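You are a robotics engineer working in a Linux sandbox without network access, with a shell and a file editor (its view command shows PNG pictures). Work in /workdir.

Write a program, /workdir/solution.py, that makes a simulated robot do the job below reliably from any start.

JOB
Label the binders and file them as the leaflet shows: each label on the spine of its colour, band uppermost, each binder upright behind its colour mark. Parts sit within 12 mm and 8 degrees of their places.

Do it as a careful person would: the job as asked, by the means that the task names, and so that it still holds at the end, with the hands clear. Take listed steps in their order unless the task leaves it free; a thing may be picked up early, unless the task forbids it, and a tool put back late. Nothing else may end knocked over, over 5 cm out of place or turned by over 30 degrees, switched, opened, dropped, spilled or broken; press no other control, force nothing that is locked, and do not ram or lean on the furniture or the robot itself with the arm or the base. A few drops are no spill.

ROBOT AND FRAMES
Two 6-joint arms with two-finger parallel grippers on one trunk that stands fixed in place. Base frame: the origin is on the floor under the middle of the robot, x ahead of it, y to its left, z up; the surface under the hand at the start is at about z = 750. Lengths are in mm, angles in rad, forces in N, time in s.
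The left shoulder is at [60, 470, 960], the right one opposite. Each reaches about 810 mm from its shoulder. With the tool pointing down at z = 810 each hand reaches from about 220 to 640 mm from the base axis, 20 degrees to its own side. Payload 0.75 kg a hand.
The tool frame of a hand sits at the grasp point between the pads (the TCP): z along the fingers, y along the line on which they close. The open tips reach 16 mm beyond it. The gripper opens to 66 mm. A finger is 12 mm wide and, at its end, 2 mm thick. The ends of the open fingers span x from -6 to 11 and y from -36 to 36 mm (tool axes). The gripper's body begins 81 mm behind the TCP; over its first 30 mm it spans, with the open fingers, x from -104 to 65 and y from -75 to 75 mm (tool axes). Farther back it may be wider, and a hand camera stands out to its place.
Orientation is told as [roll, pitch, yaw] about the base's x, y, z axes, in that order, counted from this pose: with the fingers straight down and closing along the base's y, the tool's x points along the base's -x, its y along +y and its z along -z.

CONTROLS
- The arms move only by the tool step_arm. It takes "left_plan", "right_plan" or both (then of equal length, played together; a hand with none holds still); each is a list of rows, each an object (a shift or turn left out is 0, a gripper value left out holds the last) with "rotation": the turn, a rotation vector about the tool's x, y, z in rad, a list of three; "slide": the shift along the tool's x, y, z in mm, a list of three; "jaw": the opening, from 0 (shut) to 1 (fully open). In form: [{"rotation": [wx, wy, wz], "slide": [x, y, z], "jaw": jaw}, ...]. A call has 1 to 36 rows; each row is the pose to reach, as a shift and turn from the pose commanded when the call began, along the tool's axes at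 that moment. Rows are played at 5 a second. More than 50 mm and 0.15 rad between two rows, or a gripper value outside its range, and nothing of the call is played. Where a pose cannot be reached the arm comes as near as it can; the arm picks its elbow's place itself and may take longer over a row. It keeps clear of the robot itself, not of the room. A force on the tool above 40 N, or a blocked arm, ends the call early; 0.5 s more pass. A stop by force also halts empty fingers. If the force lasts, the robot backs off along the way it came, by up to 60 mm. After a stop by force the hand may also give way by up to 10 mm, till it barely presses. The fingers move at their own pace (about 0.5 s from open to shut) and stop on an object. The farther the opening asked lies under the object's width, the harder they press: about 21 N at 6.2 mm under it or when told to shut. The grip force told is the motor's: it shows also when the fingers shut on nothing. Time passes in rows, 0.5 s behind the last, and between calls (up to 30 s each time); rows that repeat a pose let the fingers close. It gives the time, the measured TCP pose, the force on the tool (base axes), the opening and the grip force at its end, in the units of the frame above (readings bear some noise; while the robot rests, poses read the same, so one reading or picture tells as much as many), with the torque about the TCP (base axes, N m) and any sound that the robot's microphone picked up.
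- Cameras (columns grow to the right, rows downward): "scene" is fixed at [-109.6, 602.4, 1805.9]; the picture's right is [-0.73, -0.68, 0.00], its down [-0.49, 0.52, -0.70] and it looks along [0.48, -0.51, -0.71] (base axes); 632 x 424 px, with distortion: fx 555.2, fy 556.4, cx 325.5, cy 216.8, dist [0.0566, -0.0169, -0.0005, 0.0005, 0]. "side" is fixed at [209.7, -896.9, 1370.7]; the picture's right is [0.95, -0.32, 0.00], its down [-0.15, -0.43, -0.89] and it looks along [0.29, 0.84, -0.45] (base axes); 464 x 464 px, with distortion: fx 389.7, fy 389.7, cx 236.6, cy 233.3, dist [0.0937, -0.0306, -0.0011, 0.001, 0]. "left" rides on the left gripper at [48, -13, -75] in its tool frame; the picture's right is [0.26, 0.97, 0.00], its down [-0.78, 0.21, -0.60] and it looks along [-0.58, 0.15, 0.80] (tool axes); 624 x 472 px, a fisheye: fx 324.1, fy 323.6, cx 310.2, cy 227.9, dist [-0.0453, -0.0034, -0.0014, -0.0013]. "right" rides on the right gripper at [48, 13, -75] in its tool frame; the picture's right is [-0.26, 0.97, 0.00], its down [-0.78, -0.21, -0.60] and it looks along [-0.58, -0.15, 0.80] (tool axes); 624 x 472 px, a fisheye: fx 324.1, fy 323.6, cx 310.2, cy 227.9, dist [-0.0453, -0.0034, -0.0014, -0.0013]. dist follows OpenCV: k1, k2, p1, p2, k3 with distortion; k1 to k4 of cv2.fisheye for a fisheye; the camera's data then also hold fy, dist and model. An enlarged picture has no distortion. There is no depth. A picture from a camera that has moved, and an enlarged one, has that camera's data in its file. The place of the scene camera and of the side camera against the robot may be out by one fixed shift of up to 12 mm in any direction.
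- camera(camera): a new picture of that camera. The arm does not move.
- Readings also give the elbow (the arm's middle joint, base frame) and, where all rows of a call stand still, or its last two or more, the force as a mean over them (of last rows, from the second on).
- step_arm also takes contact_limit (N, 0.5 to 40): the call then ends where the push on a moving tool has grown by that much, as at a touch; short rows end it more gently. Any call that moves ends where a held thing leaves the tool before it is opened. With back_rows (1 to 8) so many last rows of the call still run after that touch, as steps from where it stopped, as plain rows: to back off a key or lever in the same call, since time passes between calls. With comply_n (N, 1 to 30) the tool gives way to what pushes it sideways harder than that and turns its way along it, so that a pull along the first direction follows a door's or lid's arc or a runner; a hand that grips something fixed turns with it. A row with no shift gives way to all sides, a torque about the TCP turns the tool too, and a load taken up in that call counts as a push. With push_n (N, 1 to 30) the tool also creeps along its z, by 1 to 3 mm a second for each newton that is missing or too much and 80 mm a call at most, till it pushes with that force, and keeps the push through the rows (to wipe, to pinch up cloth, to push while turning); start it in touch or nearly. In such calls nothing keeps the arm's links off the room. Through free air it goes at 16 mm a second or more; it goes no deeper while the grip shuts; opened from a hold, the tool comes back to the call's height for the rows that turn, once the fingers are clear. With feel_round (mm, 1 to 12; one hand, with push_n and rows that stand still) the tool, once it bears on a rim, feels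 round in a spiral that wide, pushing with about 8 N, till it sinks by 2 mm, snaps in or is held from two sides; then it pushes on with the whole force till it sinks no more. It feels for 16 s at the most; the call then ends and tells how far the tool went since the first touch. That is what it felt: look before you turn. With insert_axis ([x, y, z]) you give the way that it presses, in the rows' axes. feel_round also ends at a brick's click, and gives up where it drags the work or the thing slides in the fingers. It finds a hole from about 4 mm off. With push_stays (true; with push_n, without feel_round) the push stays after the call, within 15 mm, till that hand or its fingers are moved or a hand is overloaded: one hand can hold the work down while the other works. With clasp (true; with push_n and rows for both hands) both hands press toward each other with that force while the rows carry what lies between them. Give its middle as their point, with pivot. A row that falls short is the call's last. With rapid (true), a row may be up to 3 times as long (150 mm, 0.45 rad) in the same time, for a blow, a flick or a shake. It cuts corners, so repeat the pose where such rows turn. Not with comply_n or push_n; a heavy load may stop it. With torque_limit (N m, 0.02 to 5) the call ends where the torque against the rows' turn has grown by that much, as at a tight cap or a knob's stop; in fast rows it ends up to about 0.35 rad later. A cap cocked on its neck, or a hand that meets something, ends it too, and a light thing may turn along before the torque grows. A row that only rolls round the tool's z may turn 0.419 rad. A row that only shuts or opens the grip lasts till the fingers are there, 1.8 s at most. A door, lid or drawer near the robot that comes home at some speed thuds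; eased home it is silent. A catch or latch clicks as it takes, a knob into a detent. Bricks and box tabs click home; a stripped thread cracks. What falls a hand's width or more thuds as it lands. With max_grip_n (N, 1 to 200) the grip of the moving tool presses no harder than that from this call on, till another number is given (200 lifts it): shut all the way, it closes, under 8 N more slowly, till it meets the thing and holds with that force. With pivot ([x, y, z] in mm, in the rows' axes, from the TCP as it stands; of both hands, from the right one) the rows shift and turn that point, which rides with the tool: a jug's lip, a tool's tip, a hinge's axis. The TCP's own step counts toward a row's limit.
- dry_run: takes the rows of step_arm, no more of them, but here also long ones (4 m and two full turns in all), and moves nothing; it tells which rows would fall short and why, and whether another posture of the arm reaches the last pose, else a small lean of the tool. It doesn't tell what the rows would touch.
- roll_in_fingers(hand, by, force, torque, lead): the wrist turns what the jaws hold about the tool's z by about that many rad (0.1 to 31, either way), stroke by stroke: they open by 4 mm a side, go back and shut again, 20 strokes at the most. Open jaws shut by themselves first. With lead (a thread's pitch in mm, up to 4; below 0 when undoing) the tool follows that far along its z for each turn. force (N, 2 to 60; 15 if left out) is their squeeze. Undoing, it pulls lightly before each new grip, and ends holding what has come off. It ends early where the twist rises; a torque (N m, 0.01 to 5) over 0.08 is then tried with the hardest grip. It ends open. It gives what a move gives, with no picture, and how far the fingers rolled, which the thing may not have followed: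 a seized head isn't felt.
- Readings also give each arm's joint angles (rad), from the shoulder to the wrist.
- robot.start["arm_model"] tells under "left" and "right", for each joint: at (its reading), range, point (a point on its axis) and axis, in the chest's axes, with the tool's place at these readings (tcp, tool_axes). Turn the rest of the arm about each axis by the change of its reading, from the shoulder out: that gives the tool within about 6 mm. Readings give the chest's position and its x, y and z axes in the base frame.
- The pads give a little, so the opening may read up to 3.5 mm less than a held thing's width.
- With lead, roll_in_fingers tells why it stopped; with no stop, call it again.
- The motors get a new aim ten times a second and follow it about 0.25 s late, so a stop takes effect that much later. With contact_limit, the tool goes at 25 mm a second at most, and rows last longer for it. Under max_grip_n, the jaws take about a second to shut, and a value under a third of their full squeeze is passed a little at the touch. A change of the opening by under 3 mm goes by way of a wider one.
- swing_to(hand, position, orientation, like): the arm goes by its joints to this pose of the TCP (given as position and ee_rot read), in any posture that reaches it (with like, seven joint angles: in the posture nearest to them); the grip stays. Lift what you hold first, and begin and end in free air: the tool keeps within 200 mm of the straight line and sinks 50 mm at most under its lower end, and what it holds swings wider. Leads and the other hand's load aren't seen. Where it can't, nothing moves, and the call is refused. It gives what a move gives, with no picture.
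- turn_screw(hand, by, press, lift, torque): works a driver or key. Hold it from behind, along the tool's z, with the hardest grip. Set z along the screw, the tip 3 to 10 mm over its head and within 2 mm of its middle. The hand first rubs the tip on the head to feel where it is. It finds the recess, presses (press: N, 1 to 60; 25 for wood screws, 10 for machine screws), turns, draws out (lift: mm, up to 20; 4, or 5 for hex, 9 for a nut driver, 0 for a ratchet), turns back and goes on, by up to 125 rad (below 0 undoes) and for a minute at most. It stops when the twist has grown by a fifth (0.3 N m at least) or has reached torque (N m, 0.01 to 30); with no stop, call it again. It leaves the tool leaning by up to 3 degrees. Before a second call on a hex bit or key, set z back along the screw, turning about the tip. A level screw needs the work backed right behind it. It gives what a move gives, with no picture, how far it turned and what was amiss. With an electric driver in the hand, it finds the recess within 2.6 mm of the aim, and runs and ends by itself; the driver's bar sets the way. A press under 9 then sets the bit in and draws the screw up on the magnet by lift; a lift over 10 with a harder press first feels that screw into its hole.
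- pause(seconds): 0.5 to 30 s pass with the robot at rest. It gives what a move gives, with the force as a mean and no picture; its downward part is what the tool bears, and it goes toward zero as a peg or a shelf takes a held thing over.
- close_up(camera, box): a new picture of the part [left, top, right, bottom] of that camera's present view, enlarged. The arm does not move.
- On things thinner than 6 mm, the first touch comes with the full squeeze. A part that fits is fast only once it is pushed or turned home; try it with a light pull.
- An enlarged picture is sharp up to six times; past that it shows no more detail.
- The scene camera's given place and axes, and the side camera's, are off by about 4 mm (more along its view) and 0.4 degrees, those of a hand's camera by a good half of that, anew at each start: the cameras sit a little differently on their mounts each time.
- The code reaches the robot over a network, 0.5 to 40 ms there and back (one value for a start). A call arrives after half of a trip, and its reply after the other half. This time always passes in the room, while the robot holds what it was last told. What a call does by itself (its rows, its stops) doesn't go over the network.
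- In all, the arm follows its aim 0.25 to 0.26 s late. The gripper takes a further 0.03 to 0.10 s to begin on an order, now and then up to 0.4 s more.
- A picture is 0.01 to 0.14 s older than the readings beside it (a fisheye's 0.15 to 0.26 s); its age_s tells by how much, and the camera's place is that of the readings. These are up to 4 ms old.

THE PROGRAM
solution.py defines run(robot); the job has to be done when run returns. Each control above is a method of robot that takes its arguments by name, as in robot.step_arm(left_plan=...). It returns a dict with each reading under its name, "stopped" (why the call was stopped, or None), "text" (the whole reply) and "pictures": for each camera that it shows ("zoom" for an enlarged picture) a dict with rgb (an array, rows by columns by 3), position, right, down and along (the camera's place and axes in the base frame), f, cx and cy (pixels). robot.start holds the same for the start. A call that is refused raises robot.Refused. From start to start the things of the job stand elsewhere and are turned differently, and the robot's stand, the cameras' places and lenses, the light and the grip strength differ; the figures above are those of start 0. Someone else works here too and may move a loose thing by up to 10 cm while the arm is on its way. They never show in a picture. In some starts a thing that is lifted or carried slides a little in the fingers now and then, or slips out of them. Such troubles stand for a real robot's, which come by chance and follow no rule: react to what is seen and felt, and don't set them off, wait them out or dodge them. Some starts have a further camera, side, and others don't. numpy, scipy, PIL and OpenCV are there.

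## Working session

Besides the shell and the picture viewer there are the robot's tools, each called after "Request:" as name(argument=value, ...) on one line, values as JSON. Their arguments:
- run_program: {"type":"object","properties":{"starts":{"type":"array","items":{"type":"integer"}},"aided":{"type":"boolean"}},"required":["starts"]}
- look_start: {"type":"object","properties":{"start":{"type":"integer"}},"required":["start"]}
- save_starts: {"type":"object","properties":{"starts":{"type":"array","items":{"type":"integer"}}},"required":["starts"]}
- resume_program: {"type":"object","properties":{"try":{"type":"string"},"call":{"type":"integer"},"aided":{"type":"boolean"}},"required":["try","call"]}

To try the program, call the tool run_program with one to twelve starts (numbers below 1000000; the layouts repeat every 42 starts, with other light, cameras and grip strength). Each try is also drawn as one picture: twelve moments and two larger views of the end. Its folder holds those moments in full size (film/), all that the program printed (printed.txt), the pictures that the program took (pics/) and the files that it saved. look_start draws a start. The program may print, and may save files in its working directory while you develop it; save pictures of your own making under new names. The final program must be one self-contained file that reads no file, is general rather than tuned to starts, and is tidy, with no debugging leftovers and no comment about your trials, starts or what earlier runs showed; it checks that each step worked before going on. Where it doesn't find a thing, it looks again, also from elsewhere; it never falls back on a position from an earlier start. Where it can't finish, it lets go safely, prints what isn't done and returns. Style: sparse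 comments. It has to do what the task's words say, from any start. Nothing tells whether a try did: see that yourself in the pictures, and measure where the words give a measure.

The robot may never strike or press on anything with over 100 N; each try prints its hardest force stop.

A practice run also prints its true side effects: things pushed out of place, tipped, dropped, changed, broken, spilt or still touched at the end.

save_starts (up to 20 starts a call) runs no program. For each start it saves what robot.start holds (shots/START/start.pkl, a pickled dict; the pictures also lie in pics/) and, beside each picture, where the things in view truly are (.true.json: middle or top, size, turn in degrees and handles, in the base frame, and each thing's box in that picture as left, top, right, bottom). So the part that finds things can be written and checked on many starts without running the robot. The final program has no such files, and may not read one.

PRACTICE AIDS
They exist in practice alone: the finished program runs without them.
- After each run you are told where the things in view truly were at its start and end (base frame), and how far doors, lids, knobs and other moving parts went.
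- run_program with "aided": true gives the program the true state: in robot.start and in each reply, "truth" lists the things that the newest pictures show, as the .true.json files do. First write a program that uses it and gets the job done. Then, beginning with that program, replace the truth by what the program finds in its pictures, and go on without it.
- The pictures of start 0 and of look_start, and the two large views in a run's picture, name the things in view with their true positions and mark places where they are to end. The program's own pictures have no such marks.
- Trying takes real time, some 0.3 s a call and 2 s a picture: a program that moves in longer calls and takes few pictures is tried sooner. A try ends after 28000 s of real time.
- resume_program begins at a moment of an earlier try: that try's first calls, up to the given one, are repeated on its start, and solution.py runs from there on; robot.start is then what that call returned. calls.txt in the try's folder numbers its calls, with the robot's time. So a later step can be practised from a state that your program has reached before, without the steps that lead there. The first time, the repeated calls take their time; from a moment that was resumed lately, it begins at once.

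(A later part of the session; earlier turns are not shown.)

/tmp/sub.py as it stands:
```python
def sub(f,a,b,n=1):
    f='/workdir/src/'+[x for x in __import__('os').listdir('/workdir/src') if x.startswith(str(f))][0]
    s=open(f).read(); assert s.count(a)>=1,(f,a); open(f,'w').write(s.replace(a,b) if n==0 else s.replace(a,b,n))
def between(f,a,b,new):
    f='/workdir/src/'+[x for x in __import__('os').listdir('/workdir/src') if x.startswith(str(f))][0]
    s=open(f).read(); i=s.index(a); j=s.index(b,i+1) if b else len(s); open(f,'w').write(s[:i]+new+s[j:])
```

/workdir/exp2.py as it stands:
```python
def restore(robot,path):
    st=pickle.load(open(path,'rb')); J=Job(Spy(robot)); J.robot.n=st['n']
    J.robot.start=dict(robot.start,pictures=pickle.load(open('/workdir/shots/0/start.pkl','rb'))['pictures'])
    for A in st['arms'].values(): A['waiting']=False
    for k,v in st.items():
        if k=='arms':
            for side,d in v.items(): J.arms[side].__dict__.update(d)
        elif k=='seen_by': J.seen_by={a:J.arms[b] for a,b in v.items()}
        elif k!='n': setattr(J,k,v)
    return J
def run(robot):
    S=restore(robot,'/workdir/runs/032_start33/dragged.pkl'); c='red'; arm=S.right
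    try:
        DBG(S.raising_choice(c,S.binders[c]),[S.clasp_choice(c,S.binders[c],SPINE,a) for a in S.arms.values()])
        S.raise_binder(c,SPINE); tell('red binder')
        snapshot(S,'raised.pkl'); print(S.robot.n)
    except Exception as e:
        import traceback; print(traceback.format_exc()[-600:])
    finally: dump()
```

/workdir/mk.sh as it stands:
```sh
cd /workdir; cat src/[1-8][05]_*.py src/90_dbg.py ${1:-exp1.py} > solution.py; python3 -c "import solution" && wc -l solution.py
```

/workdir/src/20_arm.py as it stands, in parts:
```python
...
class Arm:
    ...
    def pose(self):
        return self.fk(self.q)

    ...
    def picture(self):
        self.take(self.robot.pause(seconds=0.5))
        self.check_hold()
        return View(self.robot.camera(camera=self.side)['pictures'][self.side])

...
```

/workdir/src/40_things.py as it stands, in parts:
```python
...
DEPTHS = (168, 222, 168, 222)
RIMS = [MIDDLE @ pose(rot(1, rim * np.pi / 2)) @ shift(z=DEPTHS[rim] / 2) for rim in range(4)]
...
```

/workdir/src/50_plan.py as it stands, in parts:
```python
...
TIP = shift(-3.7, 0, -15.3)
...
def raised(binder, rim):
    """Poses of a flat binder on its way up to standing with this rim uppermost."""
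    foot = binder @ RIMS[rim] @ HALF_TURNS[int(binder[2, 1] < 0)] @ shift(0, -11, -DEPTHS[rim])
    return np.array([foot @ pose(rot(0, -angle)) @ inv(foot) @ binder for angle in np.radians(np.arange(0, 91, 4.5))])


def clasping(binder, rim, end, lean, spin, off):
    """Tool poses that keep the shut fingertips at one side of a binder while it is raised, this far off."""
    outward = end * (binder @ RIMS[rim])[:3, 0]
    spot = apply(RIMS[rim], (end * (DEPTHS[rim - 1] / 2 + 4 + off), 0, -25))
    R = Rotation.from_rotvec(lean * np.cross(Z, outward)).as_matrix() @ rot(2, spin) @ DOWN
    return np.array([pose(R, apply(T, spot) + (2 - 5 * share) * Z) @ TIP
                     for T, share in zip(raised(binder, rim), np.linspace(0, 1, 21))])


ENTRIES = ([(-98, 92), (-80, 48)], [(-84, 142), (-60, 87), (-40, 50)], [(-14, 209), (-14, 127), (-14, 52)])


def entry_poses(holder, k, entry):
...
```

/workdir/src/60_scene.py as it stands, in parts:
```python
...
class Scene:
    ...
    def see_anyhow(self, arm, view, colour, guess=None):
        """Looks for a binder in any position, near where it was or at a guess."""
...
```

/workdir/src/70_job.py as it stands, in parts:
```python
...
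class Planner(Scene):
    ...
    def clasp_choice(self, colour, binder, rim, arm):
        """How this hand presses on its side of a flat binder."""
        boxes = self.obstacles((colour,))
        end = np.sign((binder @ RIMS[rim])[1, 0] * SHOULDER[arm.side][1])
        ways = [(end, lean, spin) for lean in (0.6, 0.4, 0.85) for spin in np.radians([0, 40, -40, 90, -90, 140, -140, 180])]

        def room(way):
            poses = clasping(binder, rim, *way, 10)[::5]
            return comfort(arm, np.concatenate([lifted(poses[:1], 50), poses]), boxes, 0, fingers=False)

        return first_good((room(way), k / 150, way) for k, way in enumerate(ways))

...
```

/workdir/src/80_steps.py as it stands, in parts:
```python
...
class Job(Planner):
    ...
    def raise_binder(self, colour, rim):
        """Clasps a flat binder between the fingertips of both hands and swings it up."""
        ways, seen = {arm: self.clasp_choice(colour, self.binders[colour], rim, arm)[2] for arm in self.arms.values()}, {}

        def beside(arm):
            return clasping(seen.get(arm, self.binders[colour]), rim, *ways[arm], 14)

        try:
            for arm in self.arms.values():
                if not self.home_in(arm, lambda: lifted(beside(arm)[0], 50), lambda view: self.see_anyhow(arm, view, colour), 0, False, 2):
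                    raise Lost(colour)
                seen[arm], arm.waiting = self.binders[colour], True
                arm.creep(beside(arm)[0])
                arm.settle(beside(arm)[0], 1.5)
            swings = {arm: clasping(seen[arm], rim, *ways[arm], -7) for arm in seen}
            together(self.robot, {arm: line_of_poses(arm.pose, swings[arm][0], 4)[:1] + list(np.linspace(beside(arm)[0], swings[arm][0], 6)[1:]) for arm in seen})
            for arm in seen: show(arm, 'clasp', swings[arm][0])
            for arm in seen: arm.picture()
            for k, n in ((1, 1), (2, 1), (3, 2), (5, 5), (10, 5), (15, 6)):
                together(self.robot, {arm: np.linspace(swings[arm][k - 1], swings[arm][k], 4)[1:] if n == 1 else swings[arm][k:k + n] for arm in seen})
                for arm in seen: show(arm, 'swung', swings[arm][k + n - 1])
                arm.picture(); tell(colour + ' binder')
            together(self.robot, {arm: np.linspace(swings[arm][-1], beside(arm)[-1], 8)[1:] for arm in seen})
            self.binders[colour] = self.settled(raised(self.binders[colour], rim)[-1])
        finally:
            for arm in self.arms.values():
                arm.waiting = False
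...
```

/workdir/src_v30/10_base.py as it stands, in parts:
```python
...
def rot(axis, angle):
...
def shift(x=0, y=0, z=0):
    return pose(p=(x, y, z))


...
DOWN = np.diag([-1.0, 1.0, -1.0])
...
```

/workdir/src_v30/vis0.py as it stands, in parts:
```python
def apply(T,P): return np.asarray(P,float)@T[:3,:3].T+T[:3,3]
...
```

View /workdir/v/a.png

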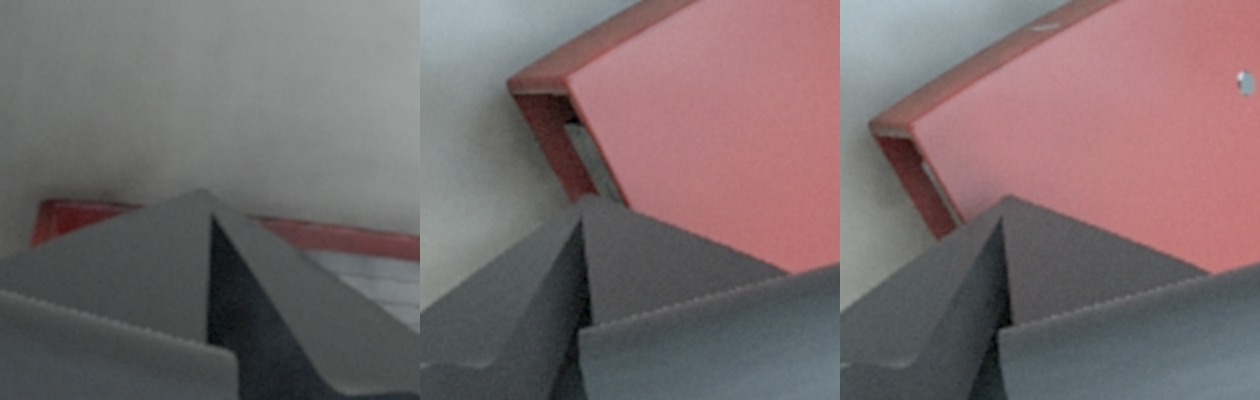

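```bash
cd /workdir; python3 - <<'EOF'
exec(open('/tmp/sub.py').read())
sub(80,"*ways[arm], -7)","*ways[arm], -17)")
sub(80,"            for arm in seen: arm.picture()\n","")
sub(80,"((1, 1), (2, 1), (3, 2), (5, 5), (10, 5), (15, 6))","((1, 1), (2, 3), (5, 5), (10, 5), (15, 6))")
EOF
bash mk.sh exp2.py
```

```text
2044 solution.py
```

Request:
resume_program(try="032_start33", call=71, aided=true)

```text
start 33: the program ran to its end; ended at 161 s after 48 calls; force stops 0; side effects: none; picture: runs/039_start33/film.png
truly, at the start (base frame, mm): binder holder middle [602.0, -410.0, 845.0], turned -121.0 degrees; red binder middle [487.0, 256.0, 842.0], turned -101.0 degrees; red spine label middle [503.0, 42.0, 810.0], turned -126.0 degrees; blue binder middle [513.0, 386.0, 842.0], turned -101.0 degrees; blue spine label middle [439.0, -46.0, 810.0], turned -126.0 degrees; yellow binder middle [470.0, 170.0, 842.0], turned -101.0 degrees; yellow spine label middle [524.0, 71.0, 810.0], turned -126.0 degrees; green binder middle [504.0, 343.0, 842.0], turned -101.0 degrees; green spine label middle [418.0, -75.0, 810.0], turned -126.0 degrees; purple binder middle [478.0, 213.0, 842.0], turned -101.0 degrees; purple spine label middle [482.0, 13.0, 810.0], turned -126.0 degrees; orange binder middle [496.0, 299.0, 842.0], turned -101.0 degrees; orange spine label middle [461.0, -17.0, 810.0], turned -126.0 degrees; label block middle [492.0, -17.0, 780.0], turned -126.0 degrees; leaflet middle [689.0, -43.0, 889.0], turned -87.0 degrees; slotted sorter middle [491.0, 278.0, 775.0], turned -101.0 degrees
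truly, at the end (base frame, mm): binder holder middle [602.0, -410.0, 845.0], turned -121.0 degrees; red binder middle [317.0, -145.0, 761.0], turned 15.0 degrees; red spine label middle [503.0, 42.0, 810.0], turned -126.0 degrees; blue binder middle [513.0, 386.0, 842.0], turned -101.0 degrees; blue spine label middle [441.0, -46.0, 810.0], turned -126.0 degrees; yellow binder middle [472.0, 170.0, 842.0], turned -102.0 degrees; yellow spine label middle [524.0, 71.0, 810.0], turned -126.0 degrees; green binder middle [504.0, 343.0, 842.0], turned -101.0 degrees; green spine label middle [420.0, -75.0, 810.0], turned -126.0 degrees; purple binder middle [478.0, 213.0, 842.0], turned -101.0 degrees; purple spine label middle [482.0, 13.0, 810.0], turned -126.0 degrees; orange binder middle [496.0, 299.0, 842.0], turned -101.0 degrees; orange spine label middle [462.0, -17.0, 810.0], turned -126.0 degrees; lower shell middle [460.0, 553.0, 760.0], turned -90.0 degrees
Traceback (most recent call last):
  File "solution.py", line 2040, in run
    S.raise_binder(c,SPINE); tell('red binder')
    ~~~~~~~~~~~~~~^^^^^^^^^
  File "solution.py", line 1859, in raise_binder
    raise Lost(colour)
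<run_path>.Lost: the red binder is not where it was
```

```bash
cd /workdir; d=$(ls -d runs/*start33 | tail -1); echo $d; grep -v "votes" $d/dbg.txt | cut -c1-130 | tail -22
```

```text
runs/039_start33
anyhow red 122 0.71 0 [ 307.5 -160.7  760.9] [  0. 100.   0.]  #85
  home 3.0 0.3 
clasp l 125.2 [239.7 -53.6 771.8] e [ 0.6 16.1 -6.7] 2.9 F [-8.4 33.1 13.4] o 0.0 18.3   
clasp r 125.2 [ 278.7 -291.5  772.7] e [  8.8 -16.2  -2.6] 3.2 F [ -1.9 -24.3  12.5] o 0.0 18.0   
swung l 126.3 [244.9 -51.6 773. ] e [  4.5  17.9 -16.4] 3.5 F [-4.2 18.2 -3.4] o 0.0 18.5   
swung r 126.3 [ 278.9 -290.1  781.9] e [  7.8 -15.   -4.4] 2.5 F [ -0.6 -15.2  -7.5] o 0.0 17.6   
   true ('red binder', [321.0, -160.0, 766.0], -97.0, 88) 
swung l 128.5 [247.7 -49.3 796.6] e [ -1.8  18.8 -24.6] 4.3 F [-5.1 14.1 -6.7] o 0.0 17.6   
swung r 128.5 [ 284.4 -286.9  812.4] e [  4.3 -13.2  -5.5] 2.0 F [ -1.5 -13.9  -5.8] o 0.0 18.1   
   true ('red binder', [323.0, -158.0, 783.0], -154.0, 87) 
swung l 131.1 [270.  -53.2 850.1] e [-10.1  10.3 -16.4] 3.9 F [-9.7 18.8 -1.1] o 0.0 17.6   
swung r 131.1 [ 318.7 -288.8  857.8] e [  8.  -20.   -5.5] 2.8 F [  1.4 -16.1  -5.4] o 0.0 18.1   
   true ('red binder', [337.0, -159.0, 809.0], -168.0, 90) 
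swung l 133.7 [328.5 -44.2 887.5] e [ 2.4 12.3 -8.9] 2.8 F [-8.6 19.8  0.8] o 0.0 18.4   
swung r 133.7 [ 370.1 -281.   890.8] e [ 13.5 -19.7  -2.4] 3.0 F [ -4.4 -12.3   1.7] o 0.0 17.8   
   true ('red binder', [317.0, -145.0, 761.0], 15.0, 90) 
swung l 136.5 [393.1 -44.6 906.7] e [1.7 1.9 1.2] 0.5 F [-8.2  9.9 -0.9] o 0.0 17.8   
swung r 136.5 [ 421.6 -250.5  902.1] e [-0.3  0.3 -0.2] 0.4 F [-7.  -0.9  0.1] o 0.0 18.2   
   true ('red binder', [317.0, -145.0, 761.0], 15.0, 90) 
anyhow red 33 0.11 0 [ 386.7 -147.7  834. ] [ -0.1  -0.  100. ]  #113
anyhow red 8 0.04 0 [ 395.3 -135.   834. ] [ -0.  -0. 100.]  #116
anyhow red 26 0.09 0 [ 398.4 -133.   834. ] [ -0.  -0. 100.]  #119
```

```bash
cd /workdir; python3 - <<'EOF'
exec(open('/tmp/sub.py').read())
between(50,"def clasping(","ENTRIES = ",'''def clasping(binder, rim, end, lean, spin, off):
    """Poses of the open hand that keep the end of its lower pad this far off a binder's side while it is raised."""
    outward = end * (binder @ RIMS[rim])[:3, 0]
    spot = apply(RIMS[rim], (end * DEPTHS[rim - 1] / 2, 0, -20))
    R = rot(2, np.arctan2(outward[1], outward[0])) @ rot(1, lean) @ rot(2, spin) @ DOWN
    lower = -np.sign(R[2, 1])
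    away = outward * off if off > 0 else R[:, 1] * lower * off
    return np.array([pose(R, apply(T, spot) + away - 3 * share * Z) @ TIP @ shift(y=-33 * lower)
                     for T, share in zip(raised(binder, rim), np.linspace(0, 1, 21))])


''')
sub(70,"for lean in (0.6, 0.4, 0.85) for spin in np.radians([0, 40, -40, 90, -90, 140, -140, 180])]","for lean in (0.65, 0.5, 0.85) for spin in np.radians([70, 110, -70, -110, 50, 130, -50, -130])]")
sub(70,"boxes, 0, fingers=False)","boxes, 66, fingers=False)")
sub(80,"*ways[arm], -17)","*ways[arm], -12)")
sub(80,"self.see_anyhow(arm, view, colour), 0, False, 2)","self.see_anyhow(arm, view, colour), 66, False, 2)")
EOF
bash mk.sh exp2.py
```

```text
2046 solution.py
```

Request:
resume_program(try="032_start33", call=71, aided=true)

```text
start 33: the program ran to its end; ended at 159 s after 48 calls; force stops 0; side effects: none; picture: runs/040_start33/film.png
truly, at the start (base frame, mm): binder holder middle [602.0, -410.0, 845.0], turned -121.0 degrees; red binder middle [487.0, 256.0, 842.0], turned -101.0 degrees; red spine label middle [503.0, 42.0, 810.0], turned -126.0 degrees; blue binder middle [513.0, 386.0, 842.0], turned -101.0 degrees; blue spine label middle [439.0, -46.0, 810.0], turned -126.0 degrees; yellow binder middle [470.0, 170.0, 842.0], turned -101.0 degrees; yellow spine label middle [524.0, 71.0, 810.0], turned -126.0 degrees; green binder middle [504.0, 343.0, 842.0], turned -101.0 degrees; green spine label middle [418.0, -75.0, 810.0], turned -126.0 degrees; purple binder middle [478.0, 213.0, 842.0], turned -101.0 degrees; purple spine label middle [482.0, 13.0, 810.0], turned -126.0 degrees; orange binder middle [496.0, 299.0, 842.0], turned -101.0 degrees; orange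 spine label middle [461.0, -17.0, 810.0], turned -126.0 degrees; label block middle [492.0, -17.0, 780.0], turned -126.0 degrees; leaflet middle [689.0, -43.0, 889.0], turned -87.0 degrees; slotted sorter middle [491.0, 278.0, 775.0], turned -101.0 degrees
truly, at the end (base frame, mm): binder holder middle [602.0, -410.0, 845.0], turned -121.0 degrees; red binder middle [366.0, -177.0, 791.0], turned -141.0 degrees; red spine label middle [503.0, 42.0, 810.0], turned -126.0 degrees; blue binder middle [513.0, 386.0, 842.0], turned -101.0 degrees; blue spine label middle [440.0, -46.0, 810.0], turned -126.0 degrees; yellow binder middle [472.0, 170.0, 842.0], turned -102.0 degrees; yellow spine label middle [524.0, 71.0, 810.0], turned -126.0 degrees; green binder middle [504.0, 343.0, 842.0], turned -101.0 degrees; green spine label middle [419.0, -75.0, 810.0], turned -126.0 degrees; purple binder middle [478.0, 213.0, 842.0], turned -101.0 degrees; purple spine label middle [482.0, 12.0, 810.0], turned -126.0 degrees; orange binder middle [496.0, 299.0, 842.0], turned -101.0 degrees; orange spine label middle [461.0, -17.0, 810.0], turned -126.0 degrees; leaflet middle [689.0, -43.0, 889.0], turned -87.0 degrees; label block middle [492.0, -17.0, 780.0], turned -126.0 degrees; lower shell middle [460.0, 553.0, 760.0], turned -90.0 degrees
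Traceback (most recent call last):
  File "solution.py", line 2042, in run
    S.raise_binder(c,SPINE); tell('red binder')
    ~~~~~~~~~~~~~~^^^^^^^^^
  File "solution.py", line 1861, in raise_binder
    raise Lost(colour)
<run_path>.Lost: the red binder is not where it was
```

```bash
cd /workdir; d=$(ls -d runs/*start33 | tail -1); echo $d; grep -v "votes" $d/dbg.txt | cut -c1-230 | tail -25
```

```text
runs/040_start33
(np.float64(0.049762756105199646), 0.0, 0) [(np.float64(0.23857630784590925), 0.06666666666666667, (np.float64(-1.0), 0.5, np.float64(-1.2217304763960306))), (1.0, 0.0, (np.float64(1.0), 0.65, np.float64(1.2217304763960306)))] 
anyhow red 124 0.78 0 [ 313.2 -160.3  761. ] [  0. 100.   0.]  #75
  home 9.4 0.3 
anyhow red 125 0.88 0 [ 307.2 -161.1  760.9] [  0. 100.   0.]  #85
  home 4.1 1.3 
clasp l 125.3 [254.5 -77.6 792. ] e [-1.9  8.  -2.1] 1.7 F [-6.8 24.2  9.7] o 65.9 0.8   
clasp r 125.3 [ 282.6 -266.8  795.6] e [  5.4 -11.8  -2.4] 1.8 F [ -0.2 -16.1  -1.1] o 65.9 0.1   
swung l 126.4 [256.3 -75.4 791.9] e [ -1.3  10.1 -13.6] 2.5 F [-2.3 10.6 -5. ] o 65.9 1.0   
swung r 126.4 [ 284.7 -263.8  806.5] e [ 6.2 -9.1 -3. ] 1.9 F [ 0.6 -9.7 -6.9] o 65.9 0.5   
   true ('red binder', [319.0, -157.0, 766.0], -83.0, 87) 
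swung l 128.8 [262.8 -74.1 821.3] e [ -4.    9.9 -17.4] 2.9 F [-3.3  8.7 -6.2] o 65.9 0.9   
swung r 128.8 [ 291.2 -261.6  839.2] e [ 3.5 -8.4 -3.4] 1.0 F [ 0.3 -8.  -7.4] o 65.9 0.1   
   true ('red binder', [324.0, -157.0, 784.0], -155.0, 87) 
swung l 131.4 [281.  -77.8 874.2] e [-17.5   1.5 -12. ] 3.1 F [-8.1 11.4 -1.9] o 65.9 0.8   
swung r 131.4 [ 325.3 -261.8  886.1] e [  6.1 -13.9  -4. ] 1.6 F [ -0.5 -10.6  -6.2] o 65.9 0.5   
   true ('red binder', [337.0, -158.0, 811.0], -164.0, 88) 
swung l 134.0 [331.8 -71.4 916.1] e [-14.2   0.7  -1.8] 2.1 F [-15.1  22.6   3.7] o 65.9 1.2   
swung r 134.0 [ 380.  -254.9  920.6] e [ 13.4 -14.9  -1.2] 2.4 F [ -3.4 -11.6   3.4] o 65.9 0.1   
   true ('red binder', [364.0, -156.0, 830.0], -166.0, 90) 
swung l 136.8 [421.3 -52.5 924.4] e [ 7.7  9.5 -3.7] 1.2 F [-10.7  17.3  -2. ] o 65.9 0.3   
swung r 136.8 [ 439.5 -241.   929. ] e [  5.5 -12.3  -3. ] 1.2 F [-7.3 -7.6 -1.1] o 65.9 0.0   
   true ('red binder', [392.0, -150.0, 837.0], -174.0, 89) 
anyhow red 56 0.19 1 [ 397.3 -153.1  834. ] [  0.1   0.1 100. ]  #113
anyhow red 16 0.07 0 [ 392.2 -150.2  834. ] [  0.   0. 100.]  #116
anyhow red 21 0.07 0 [ 404.3 -160.2  834. ] [ -0.  -0. 100.]  #119
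```

```bash
cd /workdir; ls; wc -l src/*; cat mk.sh; cat exp1.py; cat /tmp/sub.py
```

```text
dev.py
exp1.py
exp2.py
exp_drop.py
exp_res.py
fit_err.py
fit_finger.py
fit_servo.py
last.sh
mk.sh
montage.py
pics
plan_dev.py
runs
shots
solution.py
src
src_v25
src_v26
src_v30
start0
survey.py
t_kin.py
t_plan.py
t_vis.py
v
   161 src/10_base.py
   247 src/20_arm.py
   203 src/30_vision.py
   191 src/40_things.py
    70 src/45_search.py
   246 src/50_plan.py
   378 src/60_scene.py
   150 src/70_job.py
   331 src/80_steps.py
    50 src/90_dbg.py
   121 src/kin0.py
    73 src/vis0.py
  2221 total
cd /workdir; cat src/[1-8][05]_*.py src/90_dbg.py ${1:-exp1.py} > solution.py; python3 -c "import solution" && wc -l solution.py
def run(robot):
    S=Job(Spy(robot))
    try:
        S.work(); print('filed',len(S.filed))
    except Exception as e:
        import traceback; DBG(traceback.format_exc()); print('FAILED',repr(e),[f.name for f in traceback.extract_tb(e.__traceback__)][1:])
        robot.pause(seconds=2)
    finally: dump()
def sub(f,a,b,n=1):
    f='/workdir/src/'+[x for x in __import__('os').listdir('/workdir/src') if x.startswith(str(f))][0]
    s=open(f).read(); assert s.count(a)>=1,(f,a); open(f,'w').write(s.replace(a,b) if n==0 else s.replace(a,b,n))
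def between(f,a,b,new):
    f='/workdir/src/'+[x for x in __import__('os').listdir('/workdir/src') if x.startswith(str(f))][0]
    s=open(f).read(); i=s.index(a); j=s.index(b,i+1) if b else len(s); open(f,'w').write(s[:i]+new+s[j:])
```

```bash
cd /workdir; cat src/10_base.py src/20_arm.py
```

```text
"""Labels six binders and files them in the holder, behind their colour marks."""
from itertools import islice

import cv2
import numpy as np
from scipy.optimize import linear_sum_assignment
from scipy.sparse.csgraph import dijkstra
from scipy.spatial.transform import Rotation

inv, norm = np.linalg.inv, np.linalg.norm
X, Y, Z = np.eye(3)
TABLE = 750.0


class Trouble(Exception):
    """A step did not work out."""


class NoWay(Trouble):
    pass


class Blocked(Trouble):
    pass


class Lost(Trouble):
    def __init__(self, name):
        super().__init__(f'the {name + " binder" * (name in LEAFLET_MARKS)} is not where it was')
        self.name = name


class Slip(Trouble):
    def __init__(self, colour, thing, place):
        super().__init__(f'the {colour} {thing} slipped out of the fingers')
        self.colour, self.thing, self.place = colour, thing, place


# ---------------------------------------------------------------- geometry

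def pose(R=None, p=(0, 0, 0)):
    T = np.eye(4)
    if R is not None:
        T[:3, :3] = R
    T[:3, 3] = p
    return T


def rot(axis, angle):
    angle = np.asarray(angle, float)
    i, j = (axis + 1) % 3, (axis + 2) % 3
    R = np.zeros(angle.shape + (3, 3))
    R[..., axis, axis] = 1
    R[..., i, i] = R[..., j, j] = np.cos(angle)
    R[..., j, i] = np.sin(angle)
    R[..., i, j] = -np.sin(angle)
    return R


def rotvec(T):
    return Rotation.from_matrix(T[..., :3, :3]).as_rotvec()


def shift(x=0, y=0, z=0):
    return pose(p=(x, y, z))


def flat(x, y, z, yaw):
    return pose(rot(2, yaw), (x, y, z))


def yaw_of(T):
    return np.arctan2(T[1, 0], T[0, 0])


def wrap(angle):
    return (angle + np.pi) % (2 * np.pi) - np.pi


def apply(T, points):
    moved = np.asarray(points, float) @ np.swapaxes(T[..., :3, :3], -1, -2)
    return moved + (T[:3, 3] if T.ndim == 2 else T[..., None, :3, 3])


def apart(A, B):
    return norm(A[:3, 3] - B[:3, 3]), norm(rotvec(inv(A) @ B))


def line_of_poses(A, B, step=15, turn=0.06):
    far, angle = apart(A, B)
    n = int(max(1, np.ceil(far / step), np.ceil(angle / turn)))
    spin = rotvec(inv(A) @ B)
    return [pose(A[:3, :3] @ Rotation.from_rotvec(spin * t).as_matrix(), A[:3, 3] + t * (B[:3, 3] - A[:3, 3]))
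            for t in np.arange(1, n + 1) / n]


DOWN = np.diag([-1.0, 1.0, -1.0])


def grasp(point, lean=0.0, flip=False):
    """Tool pose pointing down at a point, closing along y, its wrist leaning toward -x."""
    return pose(rot(1, -lean) @ rot(2, np.pi * flip) @ DOWN, point)


# -------------------------------------------------------------- kinematics

SHOULDER = {'left': np.array([60.0, 470, 960]), 'right': np.array([60.0, -470, 960])}
UPPER_ARM, FOREARM, HAND = np.array([59.5, 0, 300]), 300.0, 199.7
LOWEST = np.array([-1.9, -1.815, 0.2, -3.054, 0.15, -3.054])
HIGHEST = np.array([1.9, 1.2217, 3.1067, 3.054, 2.199, 3.054])


def chain(side, q):
    q = np.asarray(q, float)
    base = rot(2, q[..., 0])
    upper = base @ rot(1, q[..., 1])
    fore = base @ rot(1, q[..., 1] + q[..., 2])
    elbow = SHOULDER[side] + upper @ UPPER_ARM
    wrist = elbow + FOREARM * fore[..., 2]
    T = np.zeros(q.shape[:-1] + (4, 4))
    T[..., :3, :3] = fore @ rot(2, q[..., 3]) @ rot(1, q[..., 4]) @ rot(2, q[..., 5])
    T[..., :3, 3] = wrist + HAND * T[..., :3, 2]
    T[..., 3, 3] = 1
    return elbow, wrist, T


def fk(side, q):
    return chain(side, q)[2]


def ik(side, T):
    """Joint angles with the wrist bent forward; out of reach, the elbow comes out below its range."""
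    T = np.asarray(T, float)
    w = T[..., :3, 3] - HAND * T[..., :3, 2] - SHOULDER[side]
    length, offset = norm(UPPER_ARM), np.arctan2(UPPER_ARM[0], UPPER_ARM[2])
    c = ((w * w).sum(-1) - length ** 2 - FOREARM ** 2) / (2 * length * FOREARM)
    bend = np.arccos(np.clip(c, -1, 1)) - np.maximum(c - 1, 0)
    pan = np.arctan2(w[..., 1], w[..., 0])
    lift = (np.arctan2(np.hypot(w[..., 0], w[..., 1]), w[..., 2]) - offset
            - np.arctan2(FOREARM * np.sin(bend), length + FOREARM * np.cos(bend)))
    M = np.swapaxes(rot(2, pan) @ rot(1, lift + bend + offset), -1, -2) @ T[..., :3, :3]
    return np.stack([pan, lift, bend + offset, np.arctan2(M[..., 1, 2], M[..., 0, 2]),
                     np.arccos(np.clip(M[..., 2, 2], -1, 1)), np.arctan2(M[..., 2, 1], -M[..., 2, 0])], -1)


def slack(q):
    """How far the joints stay from the ends of their ranges."""
    return np.minimum(q - LOWEST - [0, 0, 0.1, 0, 0, 0], HIGHEST - q).min(-1)


def sag(q):
    """How far each joint gives under the upper arm, the forearm and the hand."""
    base = rot(2, q[0])
    fore = base @ rot(1, q[1] + q[2])
    rolled = fore @ rot(2, q[3])
    tool = rolled @ rot(1, q[4]) @ rot(2, q[5])
    axes = np.array([Z, base[:, 1], base[:, 1], fore[:, 2], rolled[:, 1], tool[:, 2]])
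    links = np.array([base @ rot(1, q[1]) @ UPPER_ARM / 306, fore[:, 2], tool[:, 2], tool[:, 0]])
    return (SAG * (axes @ np.cross(links, -Z).T)).sum(1)


# --------------------------------------------------------------------- arms

SAG = np.array([[0, 0, 0, 0], [21, 9, 4, 0], [0, 10.5, 3, 0], [0, 0, 9, 0], [0, 0, 6, -1.5], [0, 0, 0, -1.5]]) / 1000
FRICTION = np.array([4.3, 9.5, 7.5, 2.8, 2.0, 4.5]) / 1000
# The hand's error against the readings: an offset of each joint, and a shift of the TCP.
DRIFT = np.array([0.002, 0.002, 0.003, 0.005, 0.006, 0.005, 1.8, 1.8, 1.6])


def first_doubt():
    """The joints' offsets are large, but leave the TCP near its reading while the tool points down."""
    q = ik('left', grasp(SHOULDER['left'] + (430, 0, -60)))
    levers = (fk('left', q + 1e-4 * np.eye(6)) - fk('left', q))[:, :3, 3] / 1e-4
    doubt = np.diag(np.r_[np.zeros(6), 4, 4, 4, np.ones(6)])
    doubt[:6, :6] = inv(np.diag(np.array([0.022, 0.015, 0.02, 0.06, 0.025, 0.045]) ** -2) + levers @ levers.T / 3.5 ** 2)
    return doubt


class Arm:
    """One soft arm: q are the motors' angles, poses are the hand's true ones as far as they are known."""

    def __init__(self, robot, side):
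        self.robot, self.side = robot, side
        self.error, self.doubt = np.zeros(9), first_doubt()
        self.bias = np.zeros(6)
        self.mount = MOUNT[side]
        self.load = self.label = self.colour = None
        self.waiting = False
        self.take(robot.start)
        self.aim = self.holding()

    def take(self, reply):
        name = self.side
        R = Rotation.from_euler('xyz', reply[name + '_ee_rot']).as_matrix() @ DOWN
        self.q = ik(name, pose(R, reply[name + '_position']))
        self.opening = reply[name + '_opening']
        self.force = np.array(reply.get(name + '_mean force', reply[name + '_wrist_force']))
        self.reply = reply

    def fk(self, q, more=0):
        error = self.error + more
        return shift(*error[6:]) @ fk(self.side, q + error[:6])

    def ik(self, T):
        return ik(self.side, shift(*-self.error[6:]) @ T) - self.error[:6]

    @property
    def pose(self):
        return self.fk(self.q)

    @property
    def camera(self):
        return self.pose @ self.mount

    @property
    def widest(self):
        return None if self.colour else 66

    def holding(self):
        """The commanded pose that just holds the arm where it is."""
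        return fk(self.side, self.q - sag(self.q) - self.bias / 2)

    def anchor(self):
        """Makes the commanded pose known; for free air only."""
        self.bias[:] = 0
        self.aim = self.holding()
        angles = Rotation.from_matrix(self.aim[:3, :3] @ DOWN).as_euler('xyz')
        try:
            self.take(self.robot.swing_to(hand=self.side, position=self.aim[:3, 3].tolist(),
                                          orientation=angles.tolist(), like=list(self.reply[self.side + '_joint angles'])))
        except self.robot.Refused:
            pass

    def plan(self, aims, jaw=None):
        return [{'rotation': rotvec(D).tolist(), 'slide': D[:3, 3].tolist(), **({} if jaw is None else {'jaw': jaw / 66})}
                for D in inv(self.aim) @ np.array(aims)]

    def heed(self, reply, aim):
        self.take(reply)
        self.aim = fk(self.side, self.q) if reply['stopped'] else aim
        self.check_hold()

    def send(self, aims, jaw=None, **options):
        """Plays commanded poses."""
        for first in range(0, len(aims), 36):
            part = aims[first:first + 36]
            self.heed(self.robot.step_arm(**{self.side + '_plan': self.plan(part, jaw)}, **options), part[-1])
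            if self.reply['stopped']:
                raise Blocked(f'the {self.side} arm was stopped')

    def check_hold(self):
        if self.colour and (self.opening < 12 or 'left the tool' in (self.reply['stopped'] or '')):
            thing, held = ('label', self.label) if self.load is None else ('binder', self.load)
            slip = Slip(self.colour, thing, self.pose @ held)
            self.load = self.label = self.colour = None
            raise slip

    def orders(self, path):
        """Motor angles that lead through the given joint angles, allowing for sag and friction."""
        orders, last, pull = [], self.q, 0
        for q in path:
            pull = np.tanh((q - last) / 0.002 + pull)
            orders.append(np.clip(q - sag(q) - self.bias + FRICTION * pull, LOWEST + 0.04, HIGHEST - 0.04))
            last = q
        change = min(1, 0.05 + np.abs(last - self.q).max())
        fade = np.r_[np.ones(6), np.full(3, 1 - 0.25 * change), np.ones(6)]
        self.error = self.error * fade[:9]
        self.doubt = self.doubt * np.outer(fade, fade) + np.diag(np.r_[DRIFT ** 2, np.zeros(6)]) * change
        return np.array(orders)

    def follow(self, path, step=40, turn=0.13, jaw=None, **options):
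        self.send(self.rows(np.vstack([ik(self.side, self.aim), self.orders(path)]), step, turn), jaw, **options)

    def rows(self, orders, step, turn):
        fine = np.vstack([orders[:1]] + [np.linspace(a, b, int(np.abs(b - a).max() / 0.004) + 2)[1:]
                                         for a, b in zip(orders, orders[1:])])
        T = fk(self.side, fine)
        along = np.cumsum(np.maximum.reduce([norm(np.diff(T[:, :3, 3], axis=0), axis=1) / step,
                                             norm(rotvec(inv(T[:-1]) @ T[1:]), axis=1) / turn,
                                             np.abs(np.diff(fine, axis=0)).max(1) / 0.2]))
        marks = np.linspace(0, along[-1], int(along[-1]) + 2)[1:]
        return list(T[1 + np.minimum(np.searchsorted(along, marks), len(along) - 1)])

    def slide(self, *poses, **options):
        """Moves the tool in straight lines."""
        way = [self.pose]
        for T in poses:
            way += line_of_poses(way[-1], T)
        path = self.ik(way[1:])
        if slack(path).min() < -0.08 or np.abs(np.diff(np.vstack([self.q, path]), axis=0)).max() > 0.8:
            raise Trouble(f'the {self.side} arm does not reach there')
        self.follow(path, **options)

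    def creep(self, *poses, stage=24, lag=8, came=()):
        """Moves in short stages; when something holds the hand back, it returns the way it came."""
        way = [*came, self.pose]
        try:
            for T in poses:
                for goal in line_of_poses(way[-1], T, stage, 0.2):
                    self.slide(goal, step=12)
                    if apart(self.pose, goal)[0] > lag:
                        show(self, 'held back', goal)
                        raise Blocked(f'something is in the way of the {self.side} hand')
                    way.append(goal)
        except Trouble:
            self.slide(*way[::-1], step=15)
            raise

    def settle(self, goal, within=1.0, tries=3, **options):
        """Moves to a pose nearby and works off what is left."""
        for _ in range(tries):
            far, angle = apart(self.pose, goal)
            if far < within and angle < within * 0.012:
                break
            self.slide(goal, **options)
            self.bias += 0.6 * np.clip(self.q - self.ik(goal), -0.02, 0.02)

    def jaw(self, opening, rows=1, **options):
        """Moves the fingers while the motors just hold the arm where it is."""
        self.send(line_of_poses(self.aim, self.holding(), 40, 0.12) + [self.holding()] * (rows - 1), opening, **options)
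        return self.opening

    def release(self, *openings):
        self.load = self.label = self.colour = None
        for opening in openings:
            self.jaw(opening, 2)

    def picture(self):
        self.take(self.robot.pause(seconds=0.5))
        self.check_hold()
        return View(self.robot.camera(camera=self.side)['pictures'][self.side])

    def view(self, top=False):
        view = self.picture()
        view.cover_fingers(self.mount, self.opening)
        if self.label is not None:
            self.see_held_label(view)
        elif top and self.load is not None:
            self.see_held_top(view)
        return self.cover_held(view)

    def blank_view(self, opening):
        """What the hand and its load would leave free of a picture."""
        view = View(self.robot.start['pictures'][self.side])
        view.cover_fingers(self.mount, opening)
        return self.cover_held(view)

    def cover_held(self, view):
        for held, corners in ((self.load, BINDER_CORNERS), (self.label, LABEL_CORNERS)):
            if held is not None:
                view.cover(apply(inv(self.mount) @ held, corners))
        return view

    def see_held_label(self, view):
        fits = [(view.fit(field_edges(self.colour, 2), lambda x: inv(self.mount) @ self.label @ guess @ nudged(x),
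                          np.diag(np.square([4, 1.5, 4, 0.04, 0.15, 0.05])), (24, 12, 6, 3)), guess)
                for guess in (np.eye(4), shift(z=-5), shift(7), shift(-7), pose(rot(1, 0.2)), pose(rot(1, -0.2)))]
        fit, guess = max(fits, key=lambda pair: pair[0].count * pair[0].share + 4 * (pair is fits[0]))
        change = guess @ nudged(fit.x)
        DBG('held label', fit.count, round(fit.share, 2), change[:3, 3], np.degrees(rotvec(change)), f'#{view.n}')
        if fit.count >= 25 and fit.share > 0.6:
            self.label = self.label @ change

    def see_held_top(self, view):
        top = inv(self.mount) @ self.load @ TOP_EDGE
        edges = top_edges(self.colour, inv(top)[:3, 3], True)
        fits = [(view.fit(edges, lambda x: top @ guess @ nudged(x), np.diag(np.square([1.5, 1, 4, 0.003, 0.04, 0.006])), (12, 6, 3)), guess)
                for guess in (np.eye(4), shift(z=-9), pose(rot(1, 0.1)), pose(rot(1, -0.1)))]
        fit, guess = max(fits, key=lambda pair: pair[0].share + 0.06 * (pair is fits[0]))
        change = guess @ nudged(fit.x)
        DBG('held top', fit.count, round(fit.share, 2), change[:3, 3], np.degrees(rotvec(change)), f'#{view.n}')
        if fit.count >= 30 and fit.share > 0.6:
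            self.load = self.load @ TOP_EDGE @ shift(change[0, 3], 0, change[2, 3]) @ pose(rot(1, rotvec(change)[1])) @ UPRIGHT

    def locate(self, view, guesses, model, freedom=None, reaches=(14, 8, 4, 3)):
        """Fits a thing's place and the arm's error to a picture; with no freedom given, it is the thing seen last."""
        spread, best = self.doubt + np.diag(np.r_[np.zeros(9), 0.3, 0.3, np.zeros(4)]), None
        if freedom is not None:
            spread[:9, 9:], spread[9:] = 0, np.c_[np.zeros((6, 9)), np.diag(np.square(freedom))]
        for T in guesses:
            eye = self.camera[:3, 3]
            seen, boxes = model(T, apply(inv(T), eye))
            seen = seen[~hidden(eye, apply(T, seen[:, :3]), boxes)]
            if len(seen) < 12:
                continue
            fit = view.fit(seen, lambda x: inv(self.fk(self.q, x[:9]) @ self.mount) @ T @ nudged(x[9:]), spread, reaches)
            fit.place, fit.edges = T @ nudged(fit.x[9:]), seen
            fit.strain = fit.x[:9] @ inv(self.doubt[:9, :9]) @ fit.x[:9]
            fit.merit = fit.count * fit.share - fit.strain / 2 - 0.4 * min(20, apart(T, guesses[0])[0])
            if best is None or fit.merit > best.merit:
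                best = fit
        return best

    def believe(self, fit):
        self.error, self.doubt = self.error + fit.x[:9], fit.spread + np.diag(np.r_[DRIFT ** 2, np.zeros(6)]) * 0.02
        return fit.place


def together(robot, ways):
    """Moves both hands at once, each through its own poses."""
    aims = {arm: fk(arm.side, arm.orders(arm.ik(way))) for arm, way in ways.items()}
    reply = robot.step_arm(**{arm.side + '_plan': arm.plan(poses) for arm, poses in aims.items()})
    for arm, poses in aims.items():
        arm.heed(reply, poses[-1])
    if reply['stopped']:
        raise Blocked('the arms were stopped')
```

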